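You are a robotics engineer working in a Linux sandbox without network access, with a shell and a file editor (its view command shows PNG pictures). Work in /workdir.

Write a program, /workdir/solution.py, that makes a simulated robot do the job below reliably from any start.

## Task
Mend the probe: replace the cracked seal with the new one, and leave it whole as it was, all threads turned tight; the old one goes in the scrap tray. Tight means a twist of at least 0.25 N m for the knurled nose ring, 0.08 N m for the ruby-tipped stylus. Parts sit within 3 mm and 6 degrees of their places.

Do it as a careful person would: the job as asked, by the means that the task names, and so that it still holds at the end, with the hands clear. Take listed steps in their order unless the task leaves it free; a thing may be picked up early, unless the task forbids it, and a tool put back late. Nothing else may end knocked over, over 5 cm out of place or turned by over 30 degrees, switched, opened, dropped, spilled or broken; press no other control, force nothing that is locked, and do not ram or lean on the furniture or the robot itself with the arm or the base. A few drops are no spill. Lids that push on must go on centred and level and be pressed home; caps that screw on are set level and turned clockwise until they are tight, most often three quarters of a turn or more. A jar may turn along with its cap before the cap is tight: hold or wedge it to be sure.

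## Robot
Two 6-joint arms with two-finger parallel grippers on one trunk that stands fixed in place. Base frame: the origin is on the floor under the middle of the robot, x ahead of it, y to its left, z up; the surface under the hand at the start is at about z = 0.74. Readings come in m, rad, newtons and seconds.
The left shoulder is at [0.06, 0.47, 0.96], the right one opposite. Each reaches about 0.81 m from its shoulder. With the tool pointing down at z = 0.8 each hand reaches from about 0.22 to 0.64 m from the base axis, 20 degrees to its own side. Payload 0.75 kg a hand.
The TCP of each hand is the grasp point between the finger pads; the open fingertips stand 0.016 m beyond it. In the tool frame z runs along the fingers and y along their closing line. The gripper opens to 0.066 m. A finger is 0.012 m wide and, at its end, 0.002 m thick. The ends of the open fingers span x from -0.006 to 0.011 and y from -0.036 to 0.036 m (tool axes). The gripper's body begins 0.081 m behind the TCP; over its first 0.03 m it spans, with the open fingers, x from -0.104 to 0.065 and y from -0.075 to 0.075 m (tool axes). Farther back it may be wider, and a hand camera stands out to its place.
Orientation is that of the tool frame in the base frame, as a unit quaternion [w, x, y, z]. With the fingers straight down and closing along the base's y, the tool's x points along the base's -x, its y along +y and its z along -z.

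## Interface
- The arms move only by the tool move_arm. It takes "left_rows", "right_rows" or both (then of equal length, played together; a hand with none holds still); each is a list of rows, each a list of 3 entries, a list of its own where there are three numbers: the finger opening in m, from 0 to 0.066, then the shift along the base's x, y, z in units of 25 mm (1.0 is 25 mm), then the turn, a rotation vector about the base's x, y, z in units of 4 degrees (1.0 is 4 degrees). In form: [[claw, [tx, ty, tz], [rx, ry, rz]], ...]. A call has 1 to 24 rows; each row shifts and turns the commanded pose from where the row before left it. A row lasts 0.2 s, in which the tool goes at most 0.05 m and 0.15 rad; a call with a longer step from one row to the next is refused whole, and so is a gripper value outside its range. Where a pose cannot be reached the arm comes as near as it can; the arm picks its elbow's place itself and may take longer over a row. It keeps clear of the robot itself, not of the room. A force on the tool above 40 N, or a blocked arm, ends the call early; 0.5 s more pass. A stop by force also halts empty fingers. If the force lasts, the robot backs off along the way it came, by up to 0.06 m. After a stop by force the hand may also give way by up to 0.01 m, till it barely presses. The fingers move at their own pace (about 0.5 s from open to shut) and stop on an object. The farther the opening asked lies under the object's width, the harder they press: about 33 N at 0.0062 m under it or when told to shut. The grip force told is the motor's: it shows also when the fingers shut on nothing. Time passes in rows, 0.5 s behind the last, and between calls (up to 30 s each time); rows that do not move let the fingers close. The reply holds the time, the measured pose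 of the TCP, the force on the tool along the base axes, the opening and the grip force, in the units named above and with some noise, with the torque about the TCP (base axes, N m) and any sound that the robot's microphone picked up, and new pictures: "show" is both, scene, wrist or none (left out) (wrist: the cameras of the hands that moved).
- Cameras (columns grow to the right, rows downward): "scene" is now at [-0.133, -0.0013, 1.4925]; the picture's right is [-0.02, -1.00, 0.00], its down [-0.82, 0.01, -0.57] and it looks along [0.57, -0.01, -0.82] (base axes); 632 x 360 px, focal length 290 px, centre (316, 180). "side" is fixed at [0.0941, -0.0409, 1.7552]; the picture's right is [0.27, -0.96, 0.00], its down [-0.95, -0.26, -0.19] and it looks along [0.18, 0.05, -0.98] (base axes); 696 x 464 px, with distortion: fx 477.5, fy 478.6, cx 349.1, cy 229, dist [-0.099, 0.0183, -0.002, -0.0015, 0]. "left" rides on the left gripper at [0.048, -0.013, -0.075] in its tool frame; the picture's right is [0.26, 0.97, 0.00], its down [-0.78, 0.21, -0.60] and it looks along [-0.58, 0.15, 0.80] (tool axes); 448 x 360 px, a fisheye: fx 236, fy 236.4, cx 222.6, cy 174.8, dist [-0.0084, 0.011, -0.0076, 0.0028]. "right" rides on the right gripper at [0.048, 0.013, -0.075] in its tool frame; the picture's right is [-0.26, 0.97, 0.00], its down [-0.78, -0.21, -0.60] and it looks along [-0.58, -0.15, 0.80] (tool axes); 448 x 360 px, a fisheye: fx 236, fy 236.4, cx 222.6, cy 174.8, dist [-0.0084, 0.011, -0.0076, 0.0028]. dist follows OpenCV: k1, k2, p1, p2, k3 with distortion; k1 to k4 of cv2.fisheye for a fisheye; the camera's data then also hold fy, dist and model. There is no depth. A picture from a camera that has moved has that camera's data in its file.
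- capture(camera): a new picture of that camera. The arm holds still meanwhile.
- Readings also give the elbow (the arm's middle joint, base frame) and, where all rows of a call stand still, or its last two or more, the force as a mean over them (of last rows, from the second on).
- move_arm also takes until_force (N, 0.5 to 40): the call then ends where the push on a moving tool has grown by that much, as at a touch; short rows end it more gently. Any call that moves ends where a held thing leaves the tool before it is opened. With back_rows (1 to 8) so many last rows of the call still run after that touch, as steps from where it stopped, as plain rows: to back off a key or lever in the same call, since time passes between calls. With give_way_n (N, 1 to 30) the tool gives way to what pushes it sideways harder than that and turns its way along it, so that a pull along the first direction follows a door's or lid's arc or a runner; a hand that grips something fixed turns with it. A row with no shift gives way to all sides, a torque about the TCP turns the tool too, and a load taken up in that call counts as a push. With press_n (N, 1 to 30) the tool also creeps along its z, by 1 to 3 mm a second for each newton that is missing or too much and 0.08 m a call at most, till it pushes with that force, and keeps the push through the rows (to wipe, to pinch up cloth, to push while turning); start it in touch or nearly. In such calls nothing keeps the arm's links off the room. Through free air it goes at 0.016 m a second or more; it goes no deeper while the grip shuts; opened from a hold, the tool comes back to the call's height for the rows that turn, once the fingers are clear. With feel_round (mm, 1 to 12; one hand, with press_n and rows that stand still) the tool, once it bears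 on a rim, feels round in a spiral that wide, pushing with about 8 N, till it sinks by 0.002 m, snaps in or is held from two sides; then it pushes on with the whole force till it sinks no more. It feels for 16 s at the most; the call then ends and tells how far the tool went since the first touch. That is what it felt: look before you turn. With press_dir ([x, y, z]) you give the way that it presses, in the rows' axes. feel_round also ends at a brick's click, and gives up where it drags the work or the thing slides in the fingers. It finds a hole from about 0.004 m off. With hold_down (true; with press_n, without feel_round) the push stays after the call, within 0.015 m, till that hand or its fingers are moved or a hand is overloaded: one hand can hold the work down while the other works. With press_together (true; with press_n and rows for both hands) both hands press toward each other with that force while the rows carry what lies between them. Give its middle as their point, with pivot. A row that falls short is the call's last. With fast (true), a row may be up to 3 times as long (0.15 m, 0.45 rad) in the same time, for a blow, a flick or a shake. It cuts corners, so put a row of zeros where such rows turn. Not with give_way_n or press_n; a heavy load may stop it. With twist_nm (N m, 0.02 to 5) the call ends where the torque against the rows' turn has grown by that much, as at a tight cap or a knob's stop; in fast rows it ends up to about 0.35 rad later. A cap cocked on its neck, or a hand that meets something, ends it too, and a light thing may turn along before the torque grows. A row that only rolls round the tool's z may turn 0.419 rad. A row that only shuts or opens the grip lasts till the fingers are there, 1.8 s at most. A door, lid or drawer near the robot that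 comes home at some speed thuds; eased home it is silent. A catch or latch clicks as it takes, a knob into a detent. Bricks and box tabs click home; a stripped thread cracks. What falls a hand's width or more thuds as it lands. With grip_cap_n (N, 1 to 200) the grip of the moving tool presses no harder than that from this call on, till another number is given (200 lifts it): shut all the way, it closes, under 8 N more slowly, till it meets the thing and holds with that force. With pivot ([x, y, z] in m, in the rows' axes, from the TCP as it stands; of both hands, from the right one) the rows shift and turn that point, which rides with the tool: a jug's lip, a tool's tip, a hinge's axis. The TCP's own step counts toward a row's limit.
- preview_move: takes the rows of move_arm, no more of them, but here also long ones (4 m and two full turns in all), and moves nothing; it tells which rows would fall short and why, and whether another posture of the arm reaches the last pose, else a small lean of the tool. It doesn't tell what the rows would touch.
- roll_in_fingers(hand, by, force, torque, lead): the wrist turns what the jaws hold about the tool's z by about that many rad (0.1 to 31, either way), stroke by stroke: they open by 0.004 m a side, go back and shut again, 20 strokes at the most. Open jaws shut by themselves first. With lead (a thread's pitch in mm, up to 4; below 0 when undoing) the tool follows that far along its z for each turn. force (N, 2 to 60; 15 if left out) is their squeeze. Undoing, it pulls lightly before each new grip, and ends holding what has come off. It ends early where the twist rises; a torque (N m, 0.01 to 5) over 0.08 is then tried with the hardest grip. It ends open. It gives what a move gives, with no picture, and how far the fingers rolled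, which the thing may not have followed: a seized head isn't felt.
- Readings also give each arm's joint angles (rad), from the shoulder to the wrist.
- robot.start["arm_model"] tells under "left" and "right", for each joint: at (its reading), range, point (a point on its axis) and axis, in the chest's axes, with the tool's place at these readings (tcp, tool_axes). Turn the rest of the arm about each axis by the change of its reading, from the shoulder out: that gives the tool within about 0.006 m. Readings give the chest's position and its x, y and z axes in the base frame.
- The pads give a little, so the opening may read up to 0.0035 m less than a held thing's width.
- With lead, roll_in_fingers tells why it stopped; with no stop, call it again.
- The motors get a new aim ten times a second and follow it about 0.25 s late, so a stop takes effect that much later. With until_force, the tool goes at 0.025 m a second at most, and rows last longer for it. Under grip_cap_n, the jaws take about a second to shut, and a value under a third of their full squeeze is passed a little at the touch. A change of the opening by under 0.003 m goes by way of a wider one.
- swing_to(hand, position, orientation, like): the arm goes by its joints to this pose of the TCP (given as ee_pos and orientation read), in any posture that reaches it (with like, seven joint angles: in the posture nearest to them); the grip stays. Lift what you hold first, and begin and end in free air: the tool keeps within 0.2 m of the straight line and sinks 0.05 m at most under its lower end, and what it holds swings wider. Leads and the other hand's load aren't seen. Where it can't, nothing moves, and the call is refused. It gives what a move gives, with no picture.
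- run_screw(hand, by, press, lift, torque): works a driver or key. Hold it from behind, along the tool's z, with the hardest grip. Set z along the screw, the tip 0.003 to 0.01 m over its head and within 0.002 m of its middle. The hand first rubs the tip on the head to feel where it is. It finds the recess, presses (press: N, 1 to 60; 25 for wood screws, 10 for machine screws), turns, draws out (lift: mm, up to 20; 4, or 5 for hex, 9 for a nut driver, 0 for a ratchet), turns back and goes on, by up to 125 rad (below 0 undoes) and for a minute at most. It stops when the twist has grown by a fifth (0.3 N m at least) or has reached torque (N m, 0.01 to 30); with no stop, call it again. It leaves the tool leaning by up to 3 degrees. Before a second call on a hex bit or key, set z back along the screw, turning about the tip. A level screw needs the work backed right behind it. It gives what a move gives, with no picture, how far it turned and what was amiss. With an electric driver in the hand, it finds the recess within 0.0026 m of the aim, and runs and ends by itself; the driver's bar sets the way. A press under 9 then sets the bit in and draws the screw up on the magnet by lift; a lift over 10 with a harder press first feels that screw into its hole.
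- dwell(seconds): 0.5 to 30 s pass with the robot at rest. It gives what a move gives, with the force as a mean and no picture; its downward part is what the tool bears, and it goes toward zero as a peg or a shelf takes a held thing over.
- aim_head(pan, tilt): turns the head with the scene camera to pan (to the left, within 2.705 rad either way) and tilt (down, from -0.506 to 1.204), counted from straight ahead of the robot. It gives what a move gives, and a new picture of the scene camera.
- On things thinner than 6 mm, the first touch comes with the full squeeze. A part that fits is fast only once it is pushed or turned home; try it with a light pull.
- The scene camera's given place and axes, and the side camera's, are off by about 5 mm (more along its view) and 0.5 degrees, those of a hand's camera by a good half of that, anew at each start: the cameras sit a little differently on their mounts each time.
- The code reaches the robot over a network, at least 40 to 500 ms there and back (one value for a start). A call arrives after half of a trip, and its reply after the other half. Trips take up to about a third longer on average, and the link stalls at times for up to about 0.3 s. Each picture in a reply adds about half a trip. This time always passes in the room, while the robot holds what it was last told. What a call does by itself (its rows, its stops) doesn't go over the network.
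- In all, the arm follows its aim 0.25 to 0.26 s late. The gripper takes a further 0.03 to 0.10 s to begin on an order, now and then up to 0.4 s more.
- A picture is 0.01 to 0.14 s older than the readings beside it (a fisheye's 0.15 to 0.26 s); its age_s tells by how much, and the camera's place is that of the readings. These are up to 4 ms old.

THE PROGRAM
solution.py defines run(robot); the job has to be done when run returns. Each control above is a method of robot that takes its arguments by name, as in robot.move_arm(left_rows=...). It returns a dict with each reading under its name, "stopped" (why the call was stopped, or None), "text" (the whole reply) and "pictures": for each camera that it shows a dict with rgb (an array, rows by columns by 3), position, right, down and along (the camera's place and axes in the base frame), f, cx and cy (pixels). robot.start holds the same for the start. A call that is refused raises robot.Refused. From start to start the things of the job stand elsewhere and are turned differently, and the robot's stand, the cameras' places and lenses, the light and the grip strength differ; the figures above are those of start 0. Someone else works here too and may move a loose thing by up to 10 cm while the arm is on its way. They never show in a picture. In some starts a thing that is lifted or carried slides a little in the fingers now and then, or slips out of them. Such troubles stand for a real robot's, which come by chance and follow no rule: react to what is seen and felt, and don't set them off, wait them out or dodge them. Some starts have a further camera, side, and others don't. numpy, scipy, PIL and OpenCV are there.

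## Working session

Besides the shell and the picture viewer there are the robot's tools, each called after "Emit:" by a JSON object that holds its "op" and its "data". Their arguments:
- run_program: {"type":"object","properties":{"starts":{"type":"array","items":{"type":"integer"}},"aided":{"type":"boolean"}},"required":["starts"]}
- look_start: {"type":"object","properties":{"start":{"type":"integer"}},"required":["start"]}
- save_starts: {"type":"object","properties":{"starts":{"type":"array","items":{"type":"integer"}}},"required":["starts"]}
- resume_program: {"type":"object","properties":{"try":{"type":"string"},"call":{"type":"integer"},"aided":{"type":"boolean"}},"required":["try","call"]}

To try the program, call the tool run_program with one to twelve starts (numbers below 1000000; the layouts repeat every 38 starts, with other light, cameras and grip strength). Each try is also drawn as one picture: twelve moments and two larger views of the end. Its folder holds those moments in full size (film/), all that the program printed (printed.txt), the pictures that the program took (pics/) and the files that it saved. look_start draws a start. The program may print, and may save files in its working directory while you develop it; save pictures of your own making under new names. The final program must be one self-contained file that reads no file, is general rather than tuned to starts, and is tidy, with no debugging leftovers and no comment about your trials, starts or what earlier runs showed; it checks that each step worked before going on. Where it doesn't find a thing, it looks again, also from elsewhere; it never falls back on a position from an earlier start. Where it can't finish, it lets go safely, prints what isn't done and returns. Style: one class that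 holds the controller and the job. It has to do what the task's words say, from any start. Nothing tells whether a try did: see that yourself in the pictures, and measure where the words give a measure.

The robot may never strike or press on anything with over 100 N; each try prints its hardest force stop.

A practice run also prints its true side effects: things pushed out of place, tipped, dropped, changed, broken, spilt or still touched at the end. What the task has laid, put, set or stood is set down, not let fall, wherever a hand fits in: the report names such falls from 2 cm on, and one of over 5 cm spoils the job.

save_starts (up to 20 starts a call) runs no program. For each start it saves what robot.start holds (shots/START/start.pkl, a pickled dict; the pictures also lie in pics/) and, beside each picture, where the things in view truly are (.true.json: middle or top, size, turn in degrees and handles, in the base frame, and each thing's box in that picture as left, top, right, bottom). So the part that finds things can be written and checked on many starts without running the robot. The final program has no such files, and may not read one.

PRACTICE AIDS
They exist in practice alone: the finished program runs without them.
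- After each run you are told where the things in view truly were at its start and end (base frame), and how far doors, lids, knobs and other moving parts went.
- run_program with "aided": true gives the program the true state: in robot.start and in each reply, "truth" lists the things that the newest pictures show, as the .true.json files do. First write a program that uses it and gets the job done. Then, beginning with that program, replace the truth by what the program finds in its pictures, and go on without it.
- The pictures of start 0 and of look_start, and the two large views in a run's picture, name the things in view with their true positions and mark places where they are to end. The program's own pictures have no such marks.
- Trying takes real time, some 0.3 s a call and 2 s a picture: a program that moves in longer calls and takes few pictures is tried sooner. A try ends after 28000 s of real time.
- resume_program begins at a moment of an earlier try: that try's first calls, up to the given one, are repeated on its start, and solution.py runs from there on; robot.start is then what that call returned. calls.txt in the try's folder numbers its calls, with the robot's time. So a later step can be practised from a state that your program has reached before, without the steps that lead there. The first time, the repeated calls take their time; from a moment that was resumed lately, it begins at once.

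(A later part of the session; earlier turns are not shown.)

View /workdir/v/a.png

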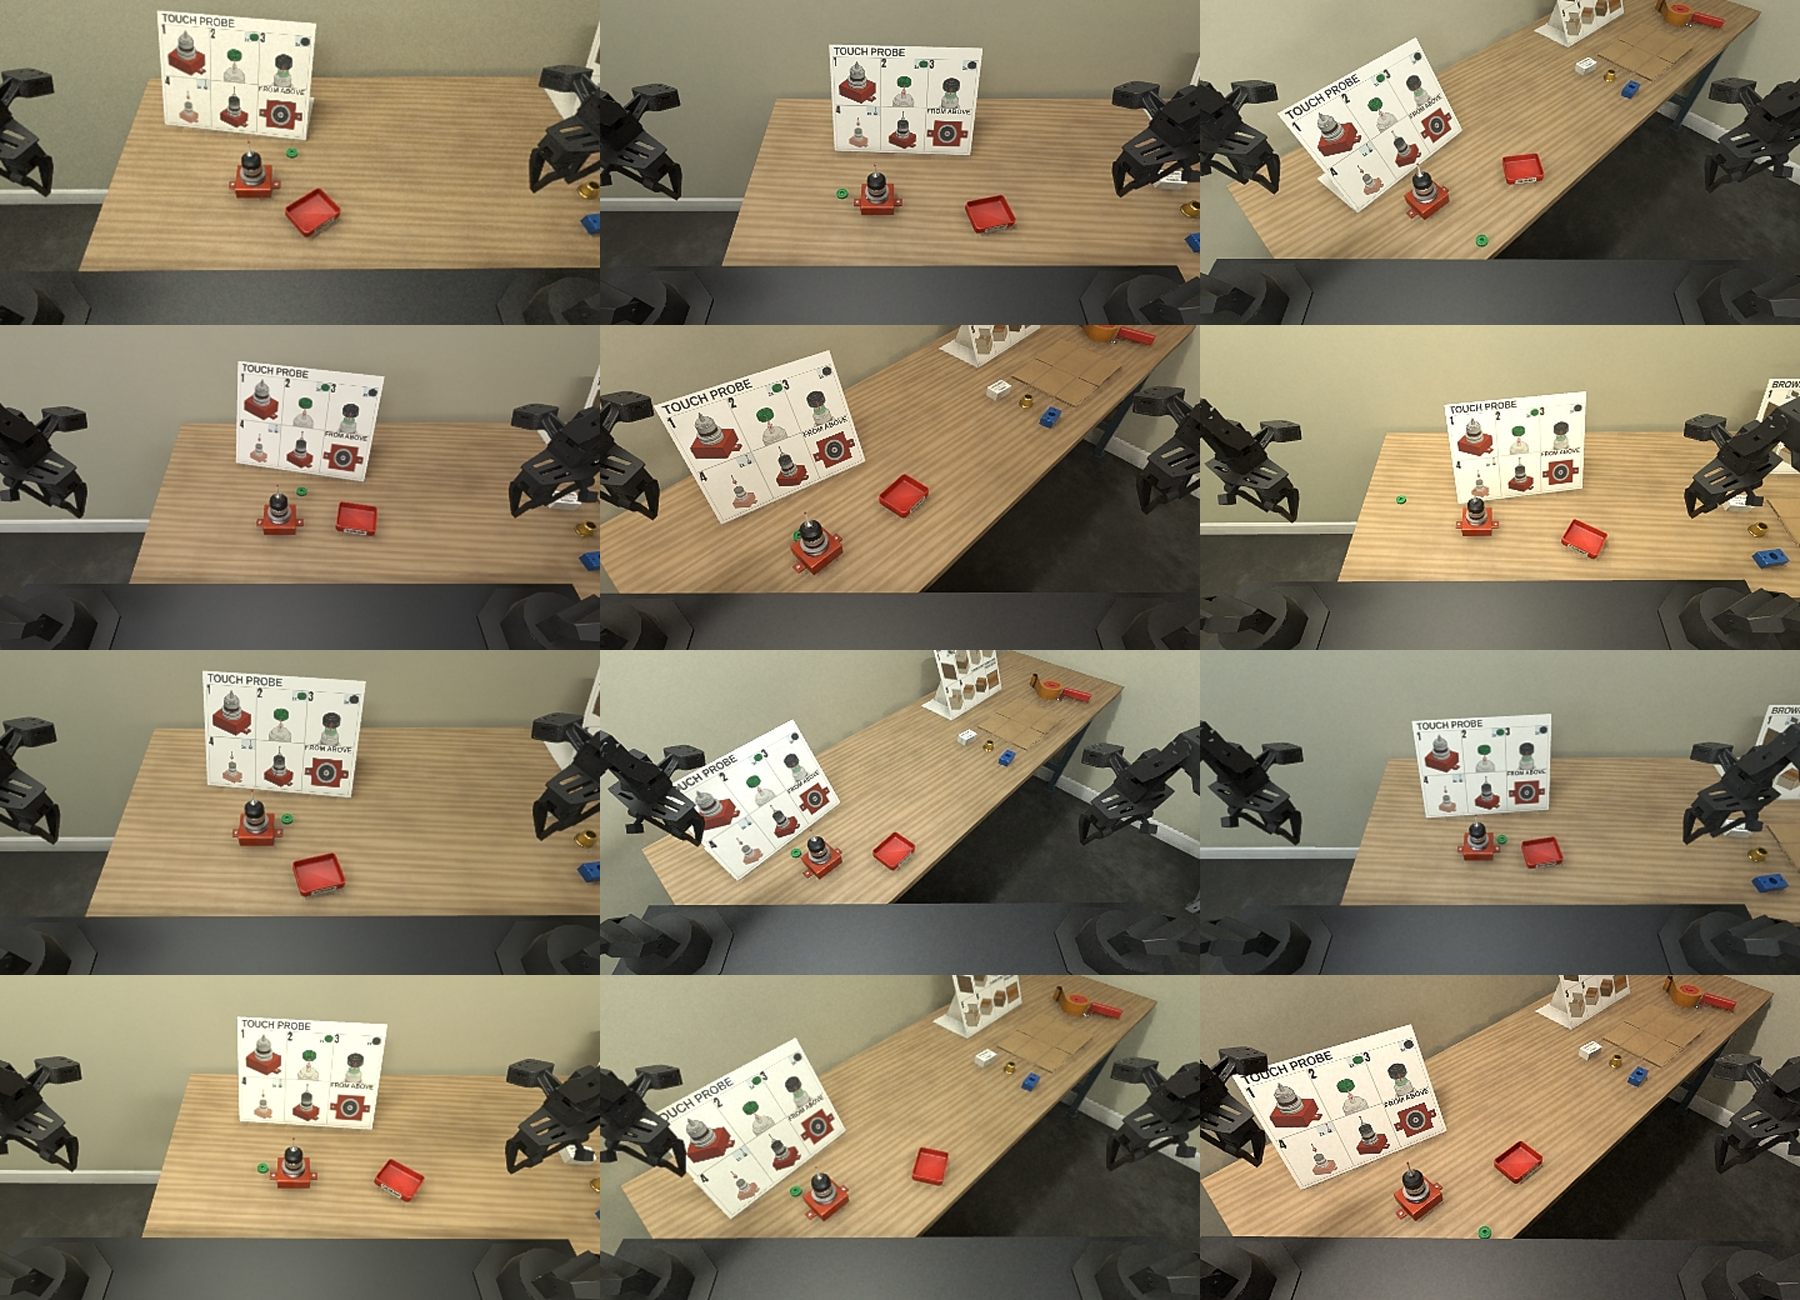

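```bash
cd /workdir; ls; ls src runs | head -80; wc -l src/*; cat mk.py
```

```text
an1.pkl
an1.py
an2.py
ba.py
ba0.pkl
ba1.pkl
ba1.py
base.py
core.py
e1.py
e10.py
e2.py
e3.py
e4.py
e5.py
e6.py
e7.py
e8.py
e9.py
eh.py
fing.py
fing2.py
id1.py
id2.py
id3.py
id4.py
kin.py
lg.sh
mk.py
mos.py
pics
runs
shots
solution.py
src
start0
summ.py
v
vis.py
vw.py
runs:
003_start0
004_start0
005_start18
005_start22
005_start23
005_start29
005_start3
005_start6
005_start7
005_start8
006_start10
006_start3
007_start0
008_start0
009_start10
010_start0
011_start0
012_start0
013_start0
014_start0
015_start0
016_start0
016_start3
016_start7
016_start8
017_start0
018_start0
019_start40
019_start42
019_start44
019_start47
019_start51
019_start52
019_start53
019_start55
019_start59
019_start66
019_start67
019_start68

src:
a_geom.py
b_vis.py
c_ctl.py
dev.py
  103 src/a_geom.py
  144 src/b_vis.py
  162 src/c_ctl.py
   71 src/dev.py
  480 total
import sys,glob
core=''.join(open(f).read() for f in sorted(glob.glob('src/?_*.py')))
open('core.py','w').write(core)
if sys.argv[1]=='final': open('solution.py','w').write(core.rstrip()+'\n'); sys.exit()
import pickle,zlib
st='None' if len(sys.argv)<3 else repr(zlib.compress(open(sys.argv[2],'rb').read())) if sys.argv[2].endswith('pkl') else repr(pickle.load(open('runs/%s/snaps.pkl'%sys.argv[2],'rb'))[int(sys.argv[3])])
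open('solution.py','w').write(core+'\nSTATE='+st+'\n'+open('src/dev.py').read()+open(sys.argv[1]).read())
```

```bash
cd /workdir; cat src/a_geom.py src/b_vis.py
```

```text
"""Replace the seal of a touch probe with two soft arms, guided by the hand cameras."""
from types import SimpleNamespace

import cv2
import numpy as np
from scipy.ndimage import map_coordinates
from scipy.spatial.transform import Rotation

MM = 0.001
TABLE = 0.74
UP = np.array([0.0, 0.0, 1.0])
DOWN = np.diag([-1.0, 1.0, -1.0])
OPEN = 0.066
TIP = 16 * MM
JOINTS = [0, 1, 3, 4, 5, 6]
SLACK = np.array([4.5, 12, 6.5, 1, 2, 5]) * 1e-3
STIFFNESS = 155
SAG = 0.05
WRIST = 0.2
STRETCH = 0.598


# ---------------------------------------------------------------- poses

def turn(vector):
    return Rotation.from_rotvec(vector).as_matrix()


def rotvec(matrix):
    return Rotation.from_matrix(matrix).as_rotvec()


def frame(rotation=np.eye(3), position=(0, 0, 0)):
    pose = np.eye(4)
    pose[:3, :3], pose[:3, 3] = rotation, position
    return pose


def inverse(pose):
    return frame(pose[:3, :3].T, -pose[:3, :3].T @ pose[:3, 3])


def apply(pose, points):
    return np.asarray(points) @ pose[:3, :3].T + pose[:3, 3]


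def shifted(pose, by):
    return frame(pose[:3, :3], pose[:3, 3] + by)


def difference(goal, pose):
    """Shift and turn, along the base's axes, that take pose to goal."""
    return np.r_[goal[:3, 3] - pose[:3, 3], rotvec(goal[:3, :3] @ pose[:3, :3].T)]


def length(vector):
    return np.linalg.norm(vector, axis=-1)


def unit(vector):
    return vector / (length(vector)[..., None] + 1e-12)


# ---------------------------------------------------------------- shapes
# A shape is a list of convex solids, from back to front as seen from above: their
# corners, and the picture channel that is higher inside their outline than outside.

def lathe(*profile, sides=48):
    angle = np.arange(sides) * 2 * np.pi / sides
    return np.vstack([np.c_[r * np.cos(angle), r * np.sin(angle), np.full(sides, z)]
                      for r, z in profile]) * MM


def block(xs, ys, zs):
    return np.array([[x, y, z] for x in xs for y in ys for z in zs]) * MM


def raised(shape, height):
    return [(corners + height * UP, channel) for corners, channel in shape]


def fingers(gap):
    shape = []
    for side in (-1, 1):
        tip = block((-1.3, 8.5), (0, 1.9), (16,))
        root = block((-12.9, 15.2), (3.2, 16.1), (-16.9,))
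        tip, root = ((part + [0, gap / 2, 0]) * [1, side, 1] for part in (tip, root))
        shape += [(np.vstack([tip, root]), 'black'), (root, None)]
    return shape


HOLDER = [(block((-67.15, -40), (-11.67, 11.67), (0, 4.5)), 'red'),
          (block((40, 67.15), (-11.67, 11.67), (0, 4.5)), 'red'),
          (np.vstack([block((-44.6, 44.6), (-40.4, 40.4), (1.2, 33.6)),
                      block((-43.4, 43.4), (-41.6, 41.6), (1.2, 33.6)),
                      block((-43.2, 43.2), (-40.2, 40.2), (0, 35))]), 'red')]
BODY = HOLDER + [(lathe((32.15, 52.5)), 'grey'), (lathe((23, 52.5), (23, 86)), None)]
RING = [(lathe((23.85, 0.5), (23.85, 17.2)), None), (lathe((23.85, 17.2), (16, 23)), 'black')]
RUBY = lathe(*[(2.7 * np.cos(a), 48 + 2.7 * np.sin(a)) for a in np.linspace(-1.4, 1.4, 9)], sides=20)
STYLUS = [(lathe((8.9, 0), (8.9, 11.4)), None), (lathe((8.9, 11.4), (2, 20)), 'light'),
          (lathe((2, 20), (2, 47), sides=12), None), (RUBY, 'ruby')]


# ---------------------------------------------------------------- pictures

def make_view(picture):
    rgb = np.asarray(picture['rgb'], np.float32)
    red, green, blue = cv2.split(cv2.GaussianBlur(rgb, (0, 0), 0.7))
    axes = np.array([picture['right'], picture['down'], picture['along']]).T
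    return SimpleNamespace(
        rgb=rgb, pose=frame(turn(rotvec(axes)), picture['position']),
        focal=np.array([picture['f'], picture.get('fy', picture['f'])]),
        centre=np.array([picture['cx'], picture['cy']]),
        lens=np.r_[np.asarray(picture['dist'])[::-1], 1] if picture.get('model') == 'fisheye' else None,
        hidden=np.zeros(red.shape, bool),
        channels=dict(red=red - green, ruby=red - green, grey=green - red, green=green - red,
                      light=(red + green + blue) / 3, black=-red))


def project(view, points):
    """Pixels of points given in the camera's frame."""
    points = np.atleast_2d(points)
    off = length(points[:, :2]) + 1e-12
    angle = np.arctan2(off, points[:, 2])
    if view.lens is None:
        radius = np.tan(np.minimum(angle, 1.5))
    else:
        radius = angle * np.polyval(view.lens, angle ** 2)
    return points[:, :2] * (radius / off)[:, None] * view.focal + view.centre


def rays(view, pixels):
    """Directions of pixels in the camera's frame."""
    flat = (np.atleast_2d(pixels) - view.centre) / view.focal
    radius = length(flat) + 1e-12
    angle = np.arctan(radius)
    for _ in range(0 if view.lens is None else 6):
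        angle = radius / np.polyval(view.lens, angle ** 2)
    return np.c_[flat * (np.sin(angle) / radius)[:, None], np.cos(angle)]


def pixel_values(image, pixels):
    rows = np.clip(np.rint(pixels[..., 1]), 0, image.shape[0] - 1).astype(int)
    columns = np.clip(np.rint(pixels[..., 0]), 0, image.shape[1] - 1).astype(int)
    return image[rows, columns]


def in_picture(view, pixels):
    return ((pixels > 3) & (pixels < np.array(view.hidden.shape[::-1]) - 4)).all(-1)


def outline(view, shape, pose, spacing=3.0):
    """Visible outline of a shape at pose (camera frame): channel, points, pixels, normals."""
    hulls = []
    for corners, _ in shape:
        seen = apply(pose, corners)
        flat = seen[:, :2] / np.maximum(seen[:, 2:], 1e-3)
        order = cv2.convexHull(flat.astype(np.float32), returnPoints=False)[:, 0]
        sides = np.roll(flat[order], -1, 0) - flat[order]
        outward = unit(np.c_[sides[:, 1], -sides[:, 0]])
        hulls.append((corners[order], outward, (flat[order] * outward).sum(1)))
    pieces = []
    for index, (_, channel) in enumerate(shape):
        if channel is None:
            continue
        loop = np.vstack([hulls[index][0], hulls[index][0][:1]])
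        way = np.r_[0, np.cumsum(length(np.diff(project(view, apply(pose, loop)), axis=0)) + 1e-9)]
        count = int(np.clip(way[-1] / spacing, 10, 200))
        at = (np.arange(count) + 0.5) / count * way[-1]
        side = np.searchsorted(way, at) - 1
        along = np.diff(loop, axis=0)[side]
        points = loop[side] + along * ((at - way[side]) / np.diff(way)[side])[:, None]
        seen = apply(pose, points)
        pixels = project(view, seen)
        keep = (seen[:, 2] > 0.01) & in_picture(view, pixels) & ~pixel_values(view.hidden, pixels)
        flat = seen[:, :2] / np.maximum(seen[:, 2:], 1e-3)
        for other, (_, outward, offset) in enumerate(hulls):
            if other > index or (other < index and shape[other][1] == channel):
                keep &= (flat @ outward.T - offset).max(1) > 2 / view.focal[0]
        tangent = project(view, apply(pose, points + unit(along) * 1e-4)) - pixels
        if keep.any():
            normals = unit(np.c_[tangent[:, 1], -tangent[:, 0]])
            pieces.append((channel, points[keep], pixels[keep], normals[keep]))
    return pieces


def find_edges(image, pixels, normals, reach):
    """Where, along each normal, the image falls most steeply, and by how much."""
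    steps = np.arange(-reach - 1.5, reach + 1.6, 0.5)
    spots = pixels[:, None] + normals[:, None] * steps[None, :, None]
    values = map_coordinates(image, [spots[..., 1], spots[..., 0]], order=1, mode='nearest')
    fall = values[:, :-4] - values[:, 4:]
    before, here, after, steps = fall[:, :-2], fall[:, 1:-1], fall[:, 2:], steps[3:-3]
    peaks = here * ((here >= before) & (here >= after))
    best = np.arange(len(pixels)), np.argmax(peaks * np.exp(-0.5 * (steps / reach) ** 2), 1)
    bend = np.minimum(before[best] - 2 * here[best] + after[best], -1e-6)
    offset = steps[best[1]] + np.clip(0.25 * (before[best] - after[best]) / bend, -0.5, 0.5)
    return pixels + normals * offset[:, None], peaks[best]


def slide_onto(view, shape, pose, span):
    """Slide a shape over the picture, by up to span pixels, to where its outline fits best."""
    pieces = outline(view, shape, pose, 5.0)
    if not pieces:
        return pose
    steps = np.arange(-span, span + 1, 2.0)
    shifts = np.stack(np.meshgrid(steps, steps), -1).reshape(-1, 1, 2)
    score = 0
    for channel, _, pixels, normals in pieces:
        inner, outer = (pixel_values(view.channels[channel], pixels + shifts + side * normals) for side in (-3, 3))
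        score = score + np.clip(inner - outer, -10, 35).sum(1)
    middle = np.vstack([piece[2] for piece in pieces]).mean(0)
    old, new = rays(view, [middle, middle + shifts[np.argmax(score), 0]])
    return frame(turn(np.cross(old, new))) @ pose


def fit_shape(view, shape, pose, freedom, reaches=(9, 6, 4, 3, 2, 2)):
    """Fit a shape's outline to the picture.

    freedom is how far the pose may be off: shifts along and turns about the shape's own axes.
    Gives the pose, the share of the visible outline that fits, and that outline's point count.
    """
    def moved(change):
        return pose @ frame(turn(change[3:] * freedom[3:]), change[:3] * freedom[:3])

    freedom, change = np.asarray(freedom, float), np.zeros(6)
    for reach in reaches:
        pieces = outline(view, shape, moved(change))
        if not pieces:
            return pose, 0.0, 0
        found = [find_edges(view.channels[channel], pixels, normals, reach) for channel, _, pixels, normals in pieces]
        points, normals = (np.vstack([piece[k] for piece in pieces]) for k in (1, 3))
        edges, strength = (np.concatenate([pair[k] for pair in found]) for k in (0, 1))

        def misses(change):
            return ((project(view, apply(moved(change), points)) - edges) * normals).sum(1)

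        scale = max(0.4, reach / 5)
        for _ in range(3):
            miss = misses(change)
            slope = np.array([misses(change + step) - miss for step in np.eye(6) * 1e-3]).T * 1e3
            weight = (strength > 7) * np.minimum(strength / 25, 1) ** 2 / (scale ** 2 + miss ** 2) / 4
            change = change - np.linalg.solve(slope.T @ (slope * weight[:, None]) + np.eye(6),
                                              slope.T @ (weight * miss) + change)
    return moved(change), float(np.mean((abs(misses(change)) < 0.9) & (strength > 7))), len(points)
```

```bash
cd /workdir; cat src/c_ctl.py src/dev.py eh.py
```

```text
class Mender:
    """The controller of both arms, and the job."""

    def __init__(self, robot):
        self.robot = robot
        self.state = robot.start
        self.hands = {}
        for name in ('left', 'right'):
            model = robot.start['arm_model'][name]
            chest = np.array(robot.start['chest position'])
            hand = SimpleNamespace(name=name, model=model, chest=chest, shoulder=chest + model['point'][1],
                                   opening=OPEN, slack=np.zeros(6), bias=np.zeros(6))
            hand.aim = frame(DOWN, self.read(hand, 'ee_pos'))
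            hand.mount = inverse(self.reading(hand)) @ make_view(robot.start['pictures'][name]).pose
            self.hands[name] = hand
        self.probe = None

    # ------------------------------------------------------------ readings

    def read(self, hand, what):
        return np.array(self.state[f'{hand.name}_{what}'], float)

    def reading(self, hand):
        return frame(Rotation.from_quat(np.roll(self.read(hand, 'orientation'), -1)).as_matrix(),
                     self.read(hand, 'ee_pos'))

    def heading(self, hand, position):
        """The turn about the vertical that points x from the shoulder at position."""
        out = position[:2] - hand.shoulder[:2]
        return turn(np.arctan2(out[1], out[0]) * UP)

    def pose(self, hand):
        """The tool's pose, with the error that the camera last found taken out."""
        pose = self.reading(hand)
        tilt = turn(self.heading(hand, pose[:3, 3]) @ hand.bias[3:])
        return frame(tilt @ pose[:3, :3], pose[:3, 3] + hand.bias[:3])

    def kinematics(self, hand, angles):
        """The tool's pose and its Jacobian at these joint angles."""
        model, chain, lines = hand.model, frame(position=hand.chest), []
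        for angle, joint in zip(angles, JOINTS):
            axis, point = unit(np.array(model['axis'][joint])), np.array(model['point'][joint])
            lines.append((chain[:3, :3] @ axis, apply(chain, point)))
            swing = turn(axis * (angle - model['at'][joint]))
            chain = chain @ frame(swing, point - swing @ point)
        tool = chain @ frame(turn(rotvec(np.array(model['tool_axes']).T)), model['tcp'])
        return tool, np.array([np.r_[np.cross(axis, tool[:3, 3] - point), axis] for axis, point in lines]).T

    # ------------------------------------------------------------ motion

    def call(self, control, **arguments):
        self.state = getattr(self.robot, control)(**arguments)
        return self.state

    def step(self, hand, move=np.zeros(6), pace=0.03, swing=0.14, rest=0, **options):
        """Shift and turn the commanded pose by move, at pace metres a row."""
        move = np.asarray(move, float)
        count = max(1, int(np.ceil(max(length(move[:3]) / pace, length(move[3:]) / swing))))
        row = [hand.opening, (move[:3] / count / 0.025).tolist(), (np.degrees(move[3:]) / count / 4).tolist()]
        rows = [row] * count + [[hand.opening, [0, 0, 0], [0, 0, 0]]] * rest
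        for first in range(0, len(rows), 24):
            if self.call('move_arm', **{hand.name + '_rows': rows[first:first + 24]}, **options)['stopped']:
                break
        hand.aim = frame(turn(move[3:]) @ hand.aim[:3, :3])
        if 'now the measured one' in self.state['text'] or length(difference(hand.aim, self.reading(hand))[3:5]) > 0.08:
            read = self.reading(hand)
            hand.aim = frame(turn(SAG * np.cross(read[:3, 3] - hand.shoulder, UP)) @ read[:3, :3])
        return self.state

    def nudge(self, hand, move, **options):
        """A step that also takes up the slack of the joints that change direction."""
        before = self.read(hand, 'joint angles')[JOINTS]
        tool, jacobian = self.kinematics(hand, before)
        reach = length(tool[:2, 3] - WRIST * tool[:2, 2] - hand.shoulder[:2])
        width = SLACK * [1, reach / 0.5, 1, 1, 1, 1]
        torques = -(jacobian[:3].T + np.cross(jacobian[3:].T, -WRIST * tool[:3, 2])) @ self.read(hand, 'wrist_force')
        hand.slack[1:3] = (torques[1:3] + [0.9 * reach, 0.2]) / STIFFNESS
        weighted = jacobian.T * [1, 1, 1, 0.04, 0.04, 0.04]
        wanted = np.linalg.solve(weighted @ jacobian + 2e-5 * np.eye(6), weighted @ move)
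        extra = (np.sign(wanted) * width - hand.slack) * np.clip(abs(wanted) / 0.004, 0, 1)
        self.step(hand, move + jacobian @ extra, **options)
        went = self.read(hand, 'joint angles')[JOINTS] - before
        hand.slack = np.where(abs(went) > 0.005, np.sign(went) * width,
                              np.clip(hand.slack + wanted + extra - went, -width, width))
        return self.state

    def go(self, hand, goal, within=3 * MM, height=None, tries=8, **options):
        """Bring the tool to goal, correcting by the readings till it is there."""
        for attempt in range(tries + 1):
            miss = difference(goal, self.pose(hand))
            if (length(miss[:2]) < within and abs(miss[2]) < (height or within)
                    and length(miss[3:]) < 0.008 + 5 * within):
                return True
            if attempt == tries:
                return False
            if length(miss[3:]) > 0.15:
                pose = self.pose(hand)
                sweep = self.heading(hand, goal[:3, 3]) @ self.heading(hand, pose[:3, 3]).T
                lead = sweep @ hand.aim[:3, :3] @ pose[:3, :3].T @ sweep.T
                miss[3:] = rotvec(lead @ goal[:3, :3] @ hand.aim[:3, :3].T)
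            if attempt < 2 or length(miss[3:]) > 0.02 or abs(miss[2]) > 5 * MM:
                self.nudge(hand, miss * (1 if attempt < 2 else 0.7), **options)
            else:
                self.step(hand, miss * [0.7, 0.7, 0.3, 0, 0, 0], **options)
            if self.state['stopped']:
                return False

    def upright(self, hand, position, roll=0.0):
        """The tool pointing down at position, leaning out only as far as the arm's reach asks."""
        heading = self.heading(hand, np.asarray(position))
        for lean in np.arange(0, 1.2, 0.01):
            rotation = heading @ turn([0, -lean, 0]) @ turn(roll * UP) @ DOWN
            if length(position - WRIST * rotation[:, 2] - hand.shoulder) < STRETCH:
                break
        return frame(rotation, position)

    def grip(self, hand, opening, **options):
        hand.opening = opening
        self.step(hand, rest=1, **options)
        return float(self.read(hand, 'finger_gap'))

    # ------------------------------------------------------------ seeing

    def look(self, hand):
        view = make_view(self.robot.capture(camera=hand.name)['pictures'][hand.name])
        gap = float(self.read(hand, 'finger_gap'))
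        hidden = np.zeros(view.hidden.shape, np.uint8)
        for corners, _ in fingers(gap)[::2]:
            for near, far in ((0, 0.6), (0.6, 1.2), (1.2, 1.6)):
                piece = np.vstack([corners[:4] + (corners[4:] - corners[:4]) * share for share in (near, far)])
                pixels = project(view, apply(inverse(hand.mount), piece))
                cv2.fillConvexPoly(hidden, cv2.convexHull(np.rint(pixels).astype(np.int32)), 1)
        view.hidden = cv2.dilate(hidden, np.ones((7, 7), np.uint8)) > 0
        view.pose = self.pose(hand) @ hand.mount
        return view

    def calibrate_camera(self, hand):
        """Find how the hand's camera sits from where it shows the open fingers."""
        view = self.look(hand)
        view.hidden[:] = False
        nominal = inverse(hand.mount)
        shape = [(apply(nominal, corners), channel) for corners, channel in fingers(OPEN)]
        pose, share, _ = fit_shape(view, shape, slide_onto(view, shape, frame(), 0), [3 * MM, 3 * MM, 5 * MM] + [0.004] * 3,
                                   (16, 12, 8, 5, 3, 2, 2))
        if share > 0.7:
            hand.mount = inverse(pose @ nominal)
        return share

    def sight_probe(self, hand, shape, span=0):
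        """Measure the tool's true pose against the probe, which is screwed to the table."""
        view = self.look(hand)
        guess = inverse(view.pose) @ self.probe
        if span:
            guess = slide_onto(view, shape, guess, span)
        seen, share, count = fit_shape(view, shape, guess, [0.02] * 3 + [0.1] * 3)
        if share > 0.6 and count > 80:
            read = self.reading(hand)
            hand.bias = difference(self.probe @ inverse(hand.mount @ seen), read)
            hand.bias[3:] = self.heading(hand, read[:3, 3]).T @ hand.bias[3:]
        return share, count


import zlib, pickle, time, traceback
np.set_printoptions(precision=2, suppress=True, linewidth=200)
class Dev(Mender):
    def __init__(s, robot):
        s.f = open('log.txt', 'w'); s.n = 0; s.views = []; s.snaps = {}; s.rec = []
        outer = s
        class R:
            Refused = robot.Refused; start = robot.start
            def __getattr__(_, name):
                def f(**k):
                    outer.snap(); outer.n += 1
                    r = getattr(robot, name)(**k)
                    if name == 'capture':
                        b = outer.brief(r)
                        if b: outer.log('   truth', b)
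                    return r
                return f
        if STATE:
            s.__dict__.update(pickle.loads(zlib.decompress(STATE))); s.robot = R()
        else:
            super().__init__(R())
    def log(s, *a): print(s.n, *a, file=s.f, flush=True)
    def where(s, hand):
        p = s.pose(hand); o = s.probe[:3, 3] if s.probe is not None else 0
        return 'p%s tilt%s q6 %.2f gap %.1f/%.0fN F%s T%s' % (np.round((p[:3, 3] - o) * 1e3, 1), np.round(np.degrees(p[:2, 2]), 1), s.read(hand, 'joint angles')[6], s.read(hand, 'finger_gap') * 1e3, s.read(hand, 'finger_force'), s.read(hand, 'wrist_force').round(0).astype(int), s.read(hand, 'ft_torque'))
    def call(s, control, **k):
        r = super().call(control, **k)
        h = k.get('hand') or ('left' if 'left_rows' in k else 'right')
        s.rec.append((s.n, control, k, {a: b for a, b in r.items() if a.startswith(h) or a in ('t', 'stopped', 'truth')}))
        extra = [l for l in r['text'].split('\n') if not l.startswith(('left_', 'right_', 'chest', 'head', 't:')) and 'joints allow' not in l and 'mean' not in l and 'stops so far' not in l]
        s.log(' ', control[:4], h[0], {a: (round(b, 3) if isinstance(b, float) else b) for a, b in k.items() if not a.endswith('rows') and a not in ('hand', 'position', 'orientation', 'like')} or '', 't%.0f' % r['t'], s.where(s.hands[h]), ' | '.join(extra).replace('the commanded pose is now the measured one', 'RESET').replace('hand out of reach, approached as far as the arm can', 'OOR')[:260], s.brief(r))
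        return r
    def look(s, hand, *a, **k):
        v = super().look(hand, *a, **k)
        s.views.append(dict(n=s.n, hand=hand.name, rgb=v.rgb.astype(np.uint8), pose=v.pose, focal=v.focal, centre=v.centre, lens=v.lens, hidden=np.packbits(v.hidden), mount=hand.mount, tool=s.pose(hand), probe=s.probe, gap=float(s.read(hand, 'finger_gap')), truth=dict(getattr(s, 'known', {})), reading=s.reading(hand), bias=hand.bias.copy()))
        return v
    def snap(s):
        d = {k: v for k, v in s.__dict__.items() if k not in ('f', 'views', 'robot', 'snaps', 'rec')}
        d['state'] = {k: v for k, v in s.state.items() if k != 'pictures'}
        s.snaps[s.n] = zlib.compress(pickle.dumps(d), 1)
    def checkpoint(s, name): s.log('CHECKPOINT', name)
    def truth(s, cam):
        r = s.robot.capture(camera=cam)
        s.log('TRUTH', s.brief(r))
    def brief(s, r):
        out = ''
        if not hasattr(s, 'last'): s.last = {}
        if not hasattr(s, 'known'): s.known = {}
        for t in r.get('truth') or []:
            s.known[t['name']] = t
            if any(w in t['name'] for w in ('seal', 'nose ring', 'stylus', 'scrap tray', 'leaflet')) and 'centre' in t:
                o = s.probe[:3, 3] if s.probe is not None else 0
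                x = '%s%s y%d t%d' % (t['name'][:3], np.rint((np.array(t['centre']) - o) * 1e3).astype(int), t['yaw'], t['tilt'])
                if s.last.get(t['name']) != x: out += ' <' + x + '>'
                s.last[t['name']] = x
        return out
    def finish(s):
        pickle.dump(s.rec, open('rec.pkl', 'wb')); s.snap(); pickle.dump(s.snaps, open('snaps.pkl', 'wb')); pickle.dump(s.views, open('views.pkl', 'wb')); s.f.close()
def _wrap(name):
    def f(s, *a, **k):
        r = getattr(Mender, name)(s, *a, **k)
        hand = a[0] if a and hasattr(a[0], 'bias') else None
        s.log(name.upper(), r if not isinstance(r, np.ndarray) else np.round(r[:3, 3] * 1e3, 1) if r.shape == (4, 4) else np.round(r * 1e3, 1), ('bias %s %s' % (hand.bias[:3] * 1e3, np.degrees(hand.bias[3:]))) if hand and name == 'sight_probe' else '')
        return r
    setattr(Dev, name, f)
for _n in ('sight_probe', 'calibrate_camera'): _wrap(_n)
def run(robot):
    m = Dev(robot)
    try: experiment(m)
    except Exception: m.log(traceback.format_exc()); print(traceback.format_exc()[-600:])
    finally: m.finish()
def roll(m,h,a,dz=0,**k):
    z=h.aim[:3,2]
    return m.step(h,np.r_[0,0,dz,-z*a],**{'swing':0.4 if dz==0 else 0.14,**k})
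def tr(m,name):
    for t in m.state['truth']:
        if name in t['name']: return np.array(t['centre'])
def pick(m,h,name,z,opening):
    m.grip(h,opening); S=tr(m,name); S[2]=TABLE
    m.go(h,m.upright(h,S+[0,0,0.17]),0.01); m.look(h)
    m.go(h,m.upright(h,S+[0,0,0.055]),0.003); m.look(h); m.step(h,rest=5); m.look(h)
    if length((tr(m,name)-S)[:2])>0.003:
        m.go(h,m.upright(h,S+[0,0,0.17]),0.01)
        return pick(m,h,name,z,opening)
    m.go(h,m.upright(h,S+[0,0,z]),0.0015,height=0.002); m.look(h)
    m.grip(h,0.0,grip_cap_n=200); m.look(h)
    m.go(h,m.upright(h,S+[0,0,0.17]),0.01); m.look(h)
def over(m,h,name,z,off=(0,0),a=0):
    P=m.probe[:3,3]
    assert m.read(h,'finger_gap')>0.01
    for w in (0.003,0.001,0.001):
        d=m.pose(h)[:3,3]-tr(m,name)
        m.go(h,m.upright(h,P+[off[0],off[1],z]+d,a),w,height=0.003)
    m.look(h)
```

```bash
cd /workdir; cat e8.py e10.py lg.sh vw.py mos.py; echo; cat e6.py
```

```text
def roll(m,h,a,dz=0,**k):
    z=h.aim[:3,2]
    return m.step(h,np.r_[0,0,dz,-z*a],**{'swing':0.4 if dz==0 else 0.14,**k})
def tr(m,name):
    for t in m.state['truth']:
        if name in t['name']: return np.array(t['centre'])
def pick(m,h,name,z,opening):
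    m.grip(h,opening); S=tr(m,name); S[2]=TABLE
    m.go(h,m.upright(h,S+[0,0,0.17]),0.01); m.look(h)
    m.go(h,m.upright(h,S+[0,0,0.055]),0.003); m.look(h); m.step(h,rest=5); m.look(h)
    if length((tr(m,name)-S)[:2])>0.003:
        m.go(h,m.upright(h,S+[0,0,0.17]),0.01)
        return pick(m,h,name,z,opening)
    m.go(h,m.upright(h,S+[0,0,z]),0.0015,height=0.002); m.look(h)
    m.grip(h,0.0,grip_cap_n=200); m.look(h)
    m.go(h,m.upright(h,S+[0,0,0.17]),0.01); m.look(h)
def over(m,h,name,z,off=(0,0),a=0):
    P=m.probe[:3,3]
    assert m.read(h,'finger_gap')>0.01
    for w in (0.003,0.001,0.001):
        d=m.pose(h)[:3,3]-tr(m,name)
        m.go(h,m.upright(h,P+[off[0],off[1],z]+d,a),w,height=0.003)
    m.look(h)
def relax(m,h):
    r=m.reading(h); p=m.pose(h)
    R=turn(np.cross(p[:3,2],-UP))@r[:3,:3]
    sag=SAG*np.cross(r[:3,3]-h.shoulder,UP)
    R=turn(sag*0.7)@R
    try:
        m.call('swing_to',hand=h.name,position=(r[:3,3]+[0,0,0.006]).tolist(),orientation=np.roll(Rotation.from_matrix(R).as_quat(),1).tolist(),like=m.read(h,'joint angles').tolist())
        h.aim=frame(R)
    except m.robot.Refused as e:
        m.log('REFUSED',e)
        m.step(h,[0,0,-0.004,0,0,0],pace=0.001,until_force=0.5)
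def screw(m,h,n,opening):
    for k in range(n):
        m.grip(h,0.0)
        if k==0: roll(m,h,-2.7,press_n=3,swing=0.3); relax(m,h); roll(m,h,-2.7)
        elif k<n-2: roll(m,h,-5.4)
        else:
            for i in range(6):
                roll(m,h,-0.9,swing=0.2)
                if m.read(h,'ft_torque')[2]>0.24: return
        G=m.pose(h); G=m.upright(h,G[:3,3],2.7)
        m.grip(h,opening); roll(m,h,5.4); m.go(h,G,0.002)
def experiment(m):
    P=m.probe[:3,3]
    h,o=m.hands['left'],m.hands['right']
    m.nudge(h,np.r_[0.002,0,-0.012,0,0,0])
    m.step(h,rest=8,press_n=4,feel_round=4); relax(m,h)
    screw(m,h,5,OPEN)
    m.step(h,rest=3)
    for i in range(3):
        roll(m,h,-0.05,rest=3)
    m.checkpoint('ring')
    m.grip(h,OPEN); m.look(h)
    m.nudge(h,np.r_[0,0,0.05,0,0,0])
    m.go(h,m.upright(h,P+[0,0,0.17]),0.01)
    m.go(h,m.upright(h,P+[-0.08,0.04,0.17]),0.01); m.look(h)
    pick(m,h,'stylus',0.019,0.04)
    m.go(h,m.upright(h,P+[0,0,0.18],2.7),0.003)
    d=m.pose(h)[:3,3]-tr(m,'stylus')
    for z in (0.17,0.16,0.153,0.147):
        m.nudge(h,difference(m.upright(h,P+[0.001,0.001,z]+d,2.7),m.pose(h)))
    m.look(h)
    m.checkpoint('b')
    m.step(h,rest=8,press_n=4,feel_round=4); m.step(h,[0,0,-0.004,0,0,0],pace=0.001,until_force=0.5); relax(m,h)
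    screw(m,h,6,0.036)
    for i in range(4):
        roll(m,h,-0.05,rest=3)
    m.checkpoint('stylus')
    roll(m,h,-0.5,swing=0.1)
    for i in range(8):
        roll(m,h,0.02,rest=1)
def experiment(m):
    m.brief(m.robot.start)
    t=m.known['knurled nose ring']
    m.probe=frame(turn(np.radians(t['yaw'])*UP),t['centre'][:2]+[TABLE]); P=m.probe[:3,3]
    L,R=m.hands['left'],m.hands['right']
    park=lambda h: m.go(h,m.upright(h,np.array([0.22,0.40*np.sign(h.shoulder[1]),1.05])),0.02)
    park(L);park(R)
    r=m.robot.aim_head(pan=0,tilt=0.95); m.brief(r)
    pickle.dump((r['pictures']['scene'],m.known),open('scene.pkl','wb'))
    near=lambda p:min((L,R),key=lambda h:length(h.shoulder-p))
    h=near(P)
    m.go(h,m.upright(h,P+[0,0,0.21],-1.2),0.01,tries=2); m.look(h)
    S=np.array(m.known['new seal']['centre']); m.go(h,m.upright(h,S+[0,0,0.2]),0.01,tries=2); m.look(h)
    S=np.array(m.known['scrap tray']['centre'])
    if h is L: park(L)
    m.go(R,m.upright(R,S+[0,0,0.19]),0.01,tries=2); m.look(R)
#!/bin/bash
# lg.sh run from to width
awk -v a=${2:-0} -v b=${3:-99999} '($1+0>=a && $1+0<=b) || ($1+0==0 && a>0 && b==99999)' runs/$1/log.txt | sed -e 's/  */ /g; s/\[ /[/g; s/ \]/]/g; s/move //; s/grip_cap_n/cap/; s/the [a-z]* tool went since the first touch/went/; s/(left hand)//; s/(right hand)//; s/(the readings are from after the stop)//' -e "s/'//g" | cut -c1-${4:-260}
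import sys,pickle,numpy as np,cv2
from mos import mosaic
def show(run,ns=None,cols=4,scale=1.0,crop=None,out='v/a.png'):
    V=pickle.load(open(f'runs/{run}/views.pkl','rb')); ims=[]
    for v in V:
        if ns and v['n'] not in ns: continue
        im=v['rgb'][...,::-1].copy()
        if crop: im=im[crop[1]:crop[3],crop[0]:crop[2]]
        im=cv2.resize(im,None,fx=scale,fy=scale,interpolation=cv2.INTER_CUBIC)
        cv2.putText(im,'%d%s'%(v['n'],v['hand'][0]),(3,14),0,0.5,(0,255,255),1); ims.append(im)
    mosaic(ims,out,cols)
if __name__=='__main__':
    a=sys.argv
    show(a[1],eval(a[2]) if len(a)>2 else None,int(a[3]) if len(a)>3 else 4,float(a[4]) if len(a)>4 else 1,eval(a[5]) if len(a)>5 else None)
import sys,cv2,numpy as np,glob
def mosaic(files,out,cols=4,scale=1.0,crop=None):
    ims=[]
    for f in files:
        im=cv2.imread(f) if isinstance(f,str) else f
        if crop: im=im[crop[1]:crop[3],crop[0]:crop[2]]
        im=cv2.resize(im,None,fx=scale,fy=scale,interpolation=cv2.INTER_CUBIC)
        if isinstance(f,str): cv2.putText(im,f.split('/')[-1][:-4],(3,14),0,0.5,(0,255,255),1)
        ims.append(im)
    h=max(i.shape[0] for i in ims); w=max(i.shape[1] for i in ims)
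    rows=(len(ims)+cols-1)//cols
    g=np.zeros((rows*h,cols*w,3),np.uint8)
    for k,i in enumerate(ims): g[k//cols*h:k//cols*h+i.shape[0],k%cols*w:k%cols*w+i.shape[1]]=i
    cv2.imwrite(out,g)
if __name__=='__main__':
    cols=int(sys.argv[1]); sc=float(sys.argv[2]); crop=eval(sys.argv[3])
    mosaic(sys.argv[4:],'/workdir/v/a.png',cols,sc,crop)

def roll(m,h,a,dz=0,**k):
    z=h.aim[:3,2]
    return m.step(h,np.r_[0,0,dz,-z*a],swing=0.4 if dz==0 else 0.14,**k)
def experiment(m):
    P=m.probe[:3,3]
    h,o=m.hands['left'],m.hands['right']
    ringed=BODY+raised(RING,86*MM)
    m.go(h,m.upright(h,P+[0,0,0.17]),0.003); m.look(h)
    S=np.array([0.29,0.10,TABLE])
    m.go(h,m.upright(h,S+[0,0,0.17]),0.01); m.look(h)
    m.go(h,m.upright(h,S+[0,0,0.04]),0.004); m.look(h)
    m.step(h,rest=10,press_n=2)
    m.look(h)
    m.grip(h,0.04); m.look(h)
    m.nudge(h,np.r_[0,0,0.06,0,0,0]); m.look(h)
    h.opening=OPEN
    m.go(h,m.upright(h,S+[0,0,0.17]),0.01); m.look(h)
    m.go(h,m.upright(h,P+[0,0,0.16]),0.003); m.sight_probe(h,ringed)
    m.go(h,m.upright(h,P+[0.02,-0.02,0.14],0),0.003); m.sight_probe(h,ringed)
    m.go(h,m.upright(h,P+[0,0,0.135],-2.7),0.002); m.sight_probe(h,ringed)
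    m.go(h,m.upright(h,P+[0,0,0.106],-2.7),0.0015,height=0.002); m.sight_probe(h,ringed)
    m.checkpoint('a')
    for k in range(8):
        m.grip(h,0.0,grip_cap_n=200)
        if k==0:
            roll(m,h,0.2);roll(m,h,0.2); roll(m,h,5.0)
        else: roll(m,h,5.4)
        z=m.pose(h)[2,3]
        m.step(h,[0,0,0.014,0,0,0],rest=2)
        if m.read(h,'wrist_force')[2]>-8: break
        m.step(h,[0,0,-0.013,0,0,0])
        m.grip(h,OPEN); roll(m,h,-5.4)
    m.checkpoint('b')
    m.look(h)
    for i in range(4):
        m.step(h,[0,0,0.012,0,0,0]); m.look(h)
    m.go(h,m.upright(h,P+[0,0,0.17]),0.003); m.look(h)
    S=np.array([0.30,0.0,TABLE])
    m.go(h,m.upright(h,S+[0,0,0.17]),0.01); m.look(h)
    m.go(h,m.upright(h,S+[0,0,0.04]),0.004); m.look(h)
    m.step(h,rest=10,press_n=2)
    m.grip(h,OPEN); m.look(h)
    m.nudge(h,np.r_[0,0,0.04,0,0,0]); m.look(h)
    m.go(h,m.upright(h,S+[0,0,0.17]),0.01); m.look(h)
    m.go(h,m.upright(h,P+[0,0,0.16]),0.003); m.sight_probe(h,BODY)
    m.go(h,m.upright(h,P+[0.02,-0.02,0.14],0),0.003); m.sight_probe(h,BODY)
    m.go(h,m.upright(h,P+[-0.02,0.02,0.14],0),0.003); m.sight_probe(h,BODY)
    m.go(h,m.upright(h,P+[0,0,0.125],0),0.002); m.sight_probe(h,BODY)
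    m.checkpoint('c')
```

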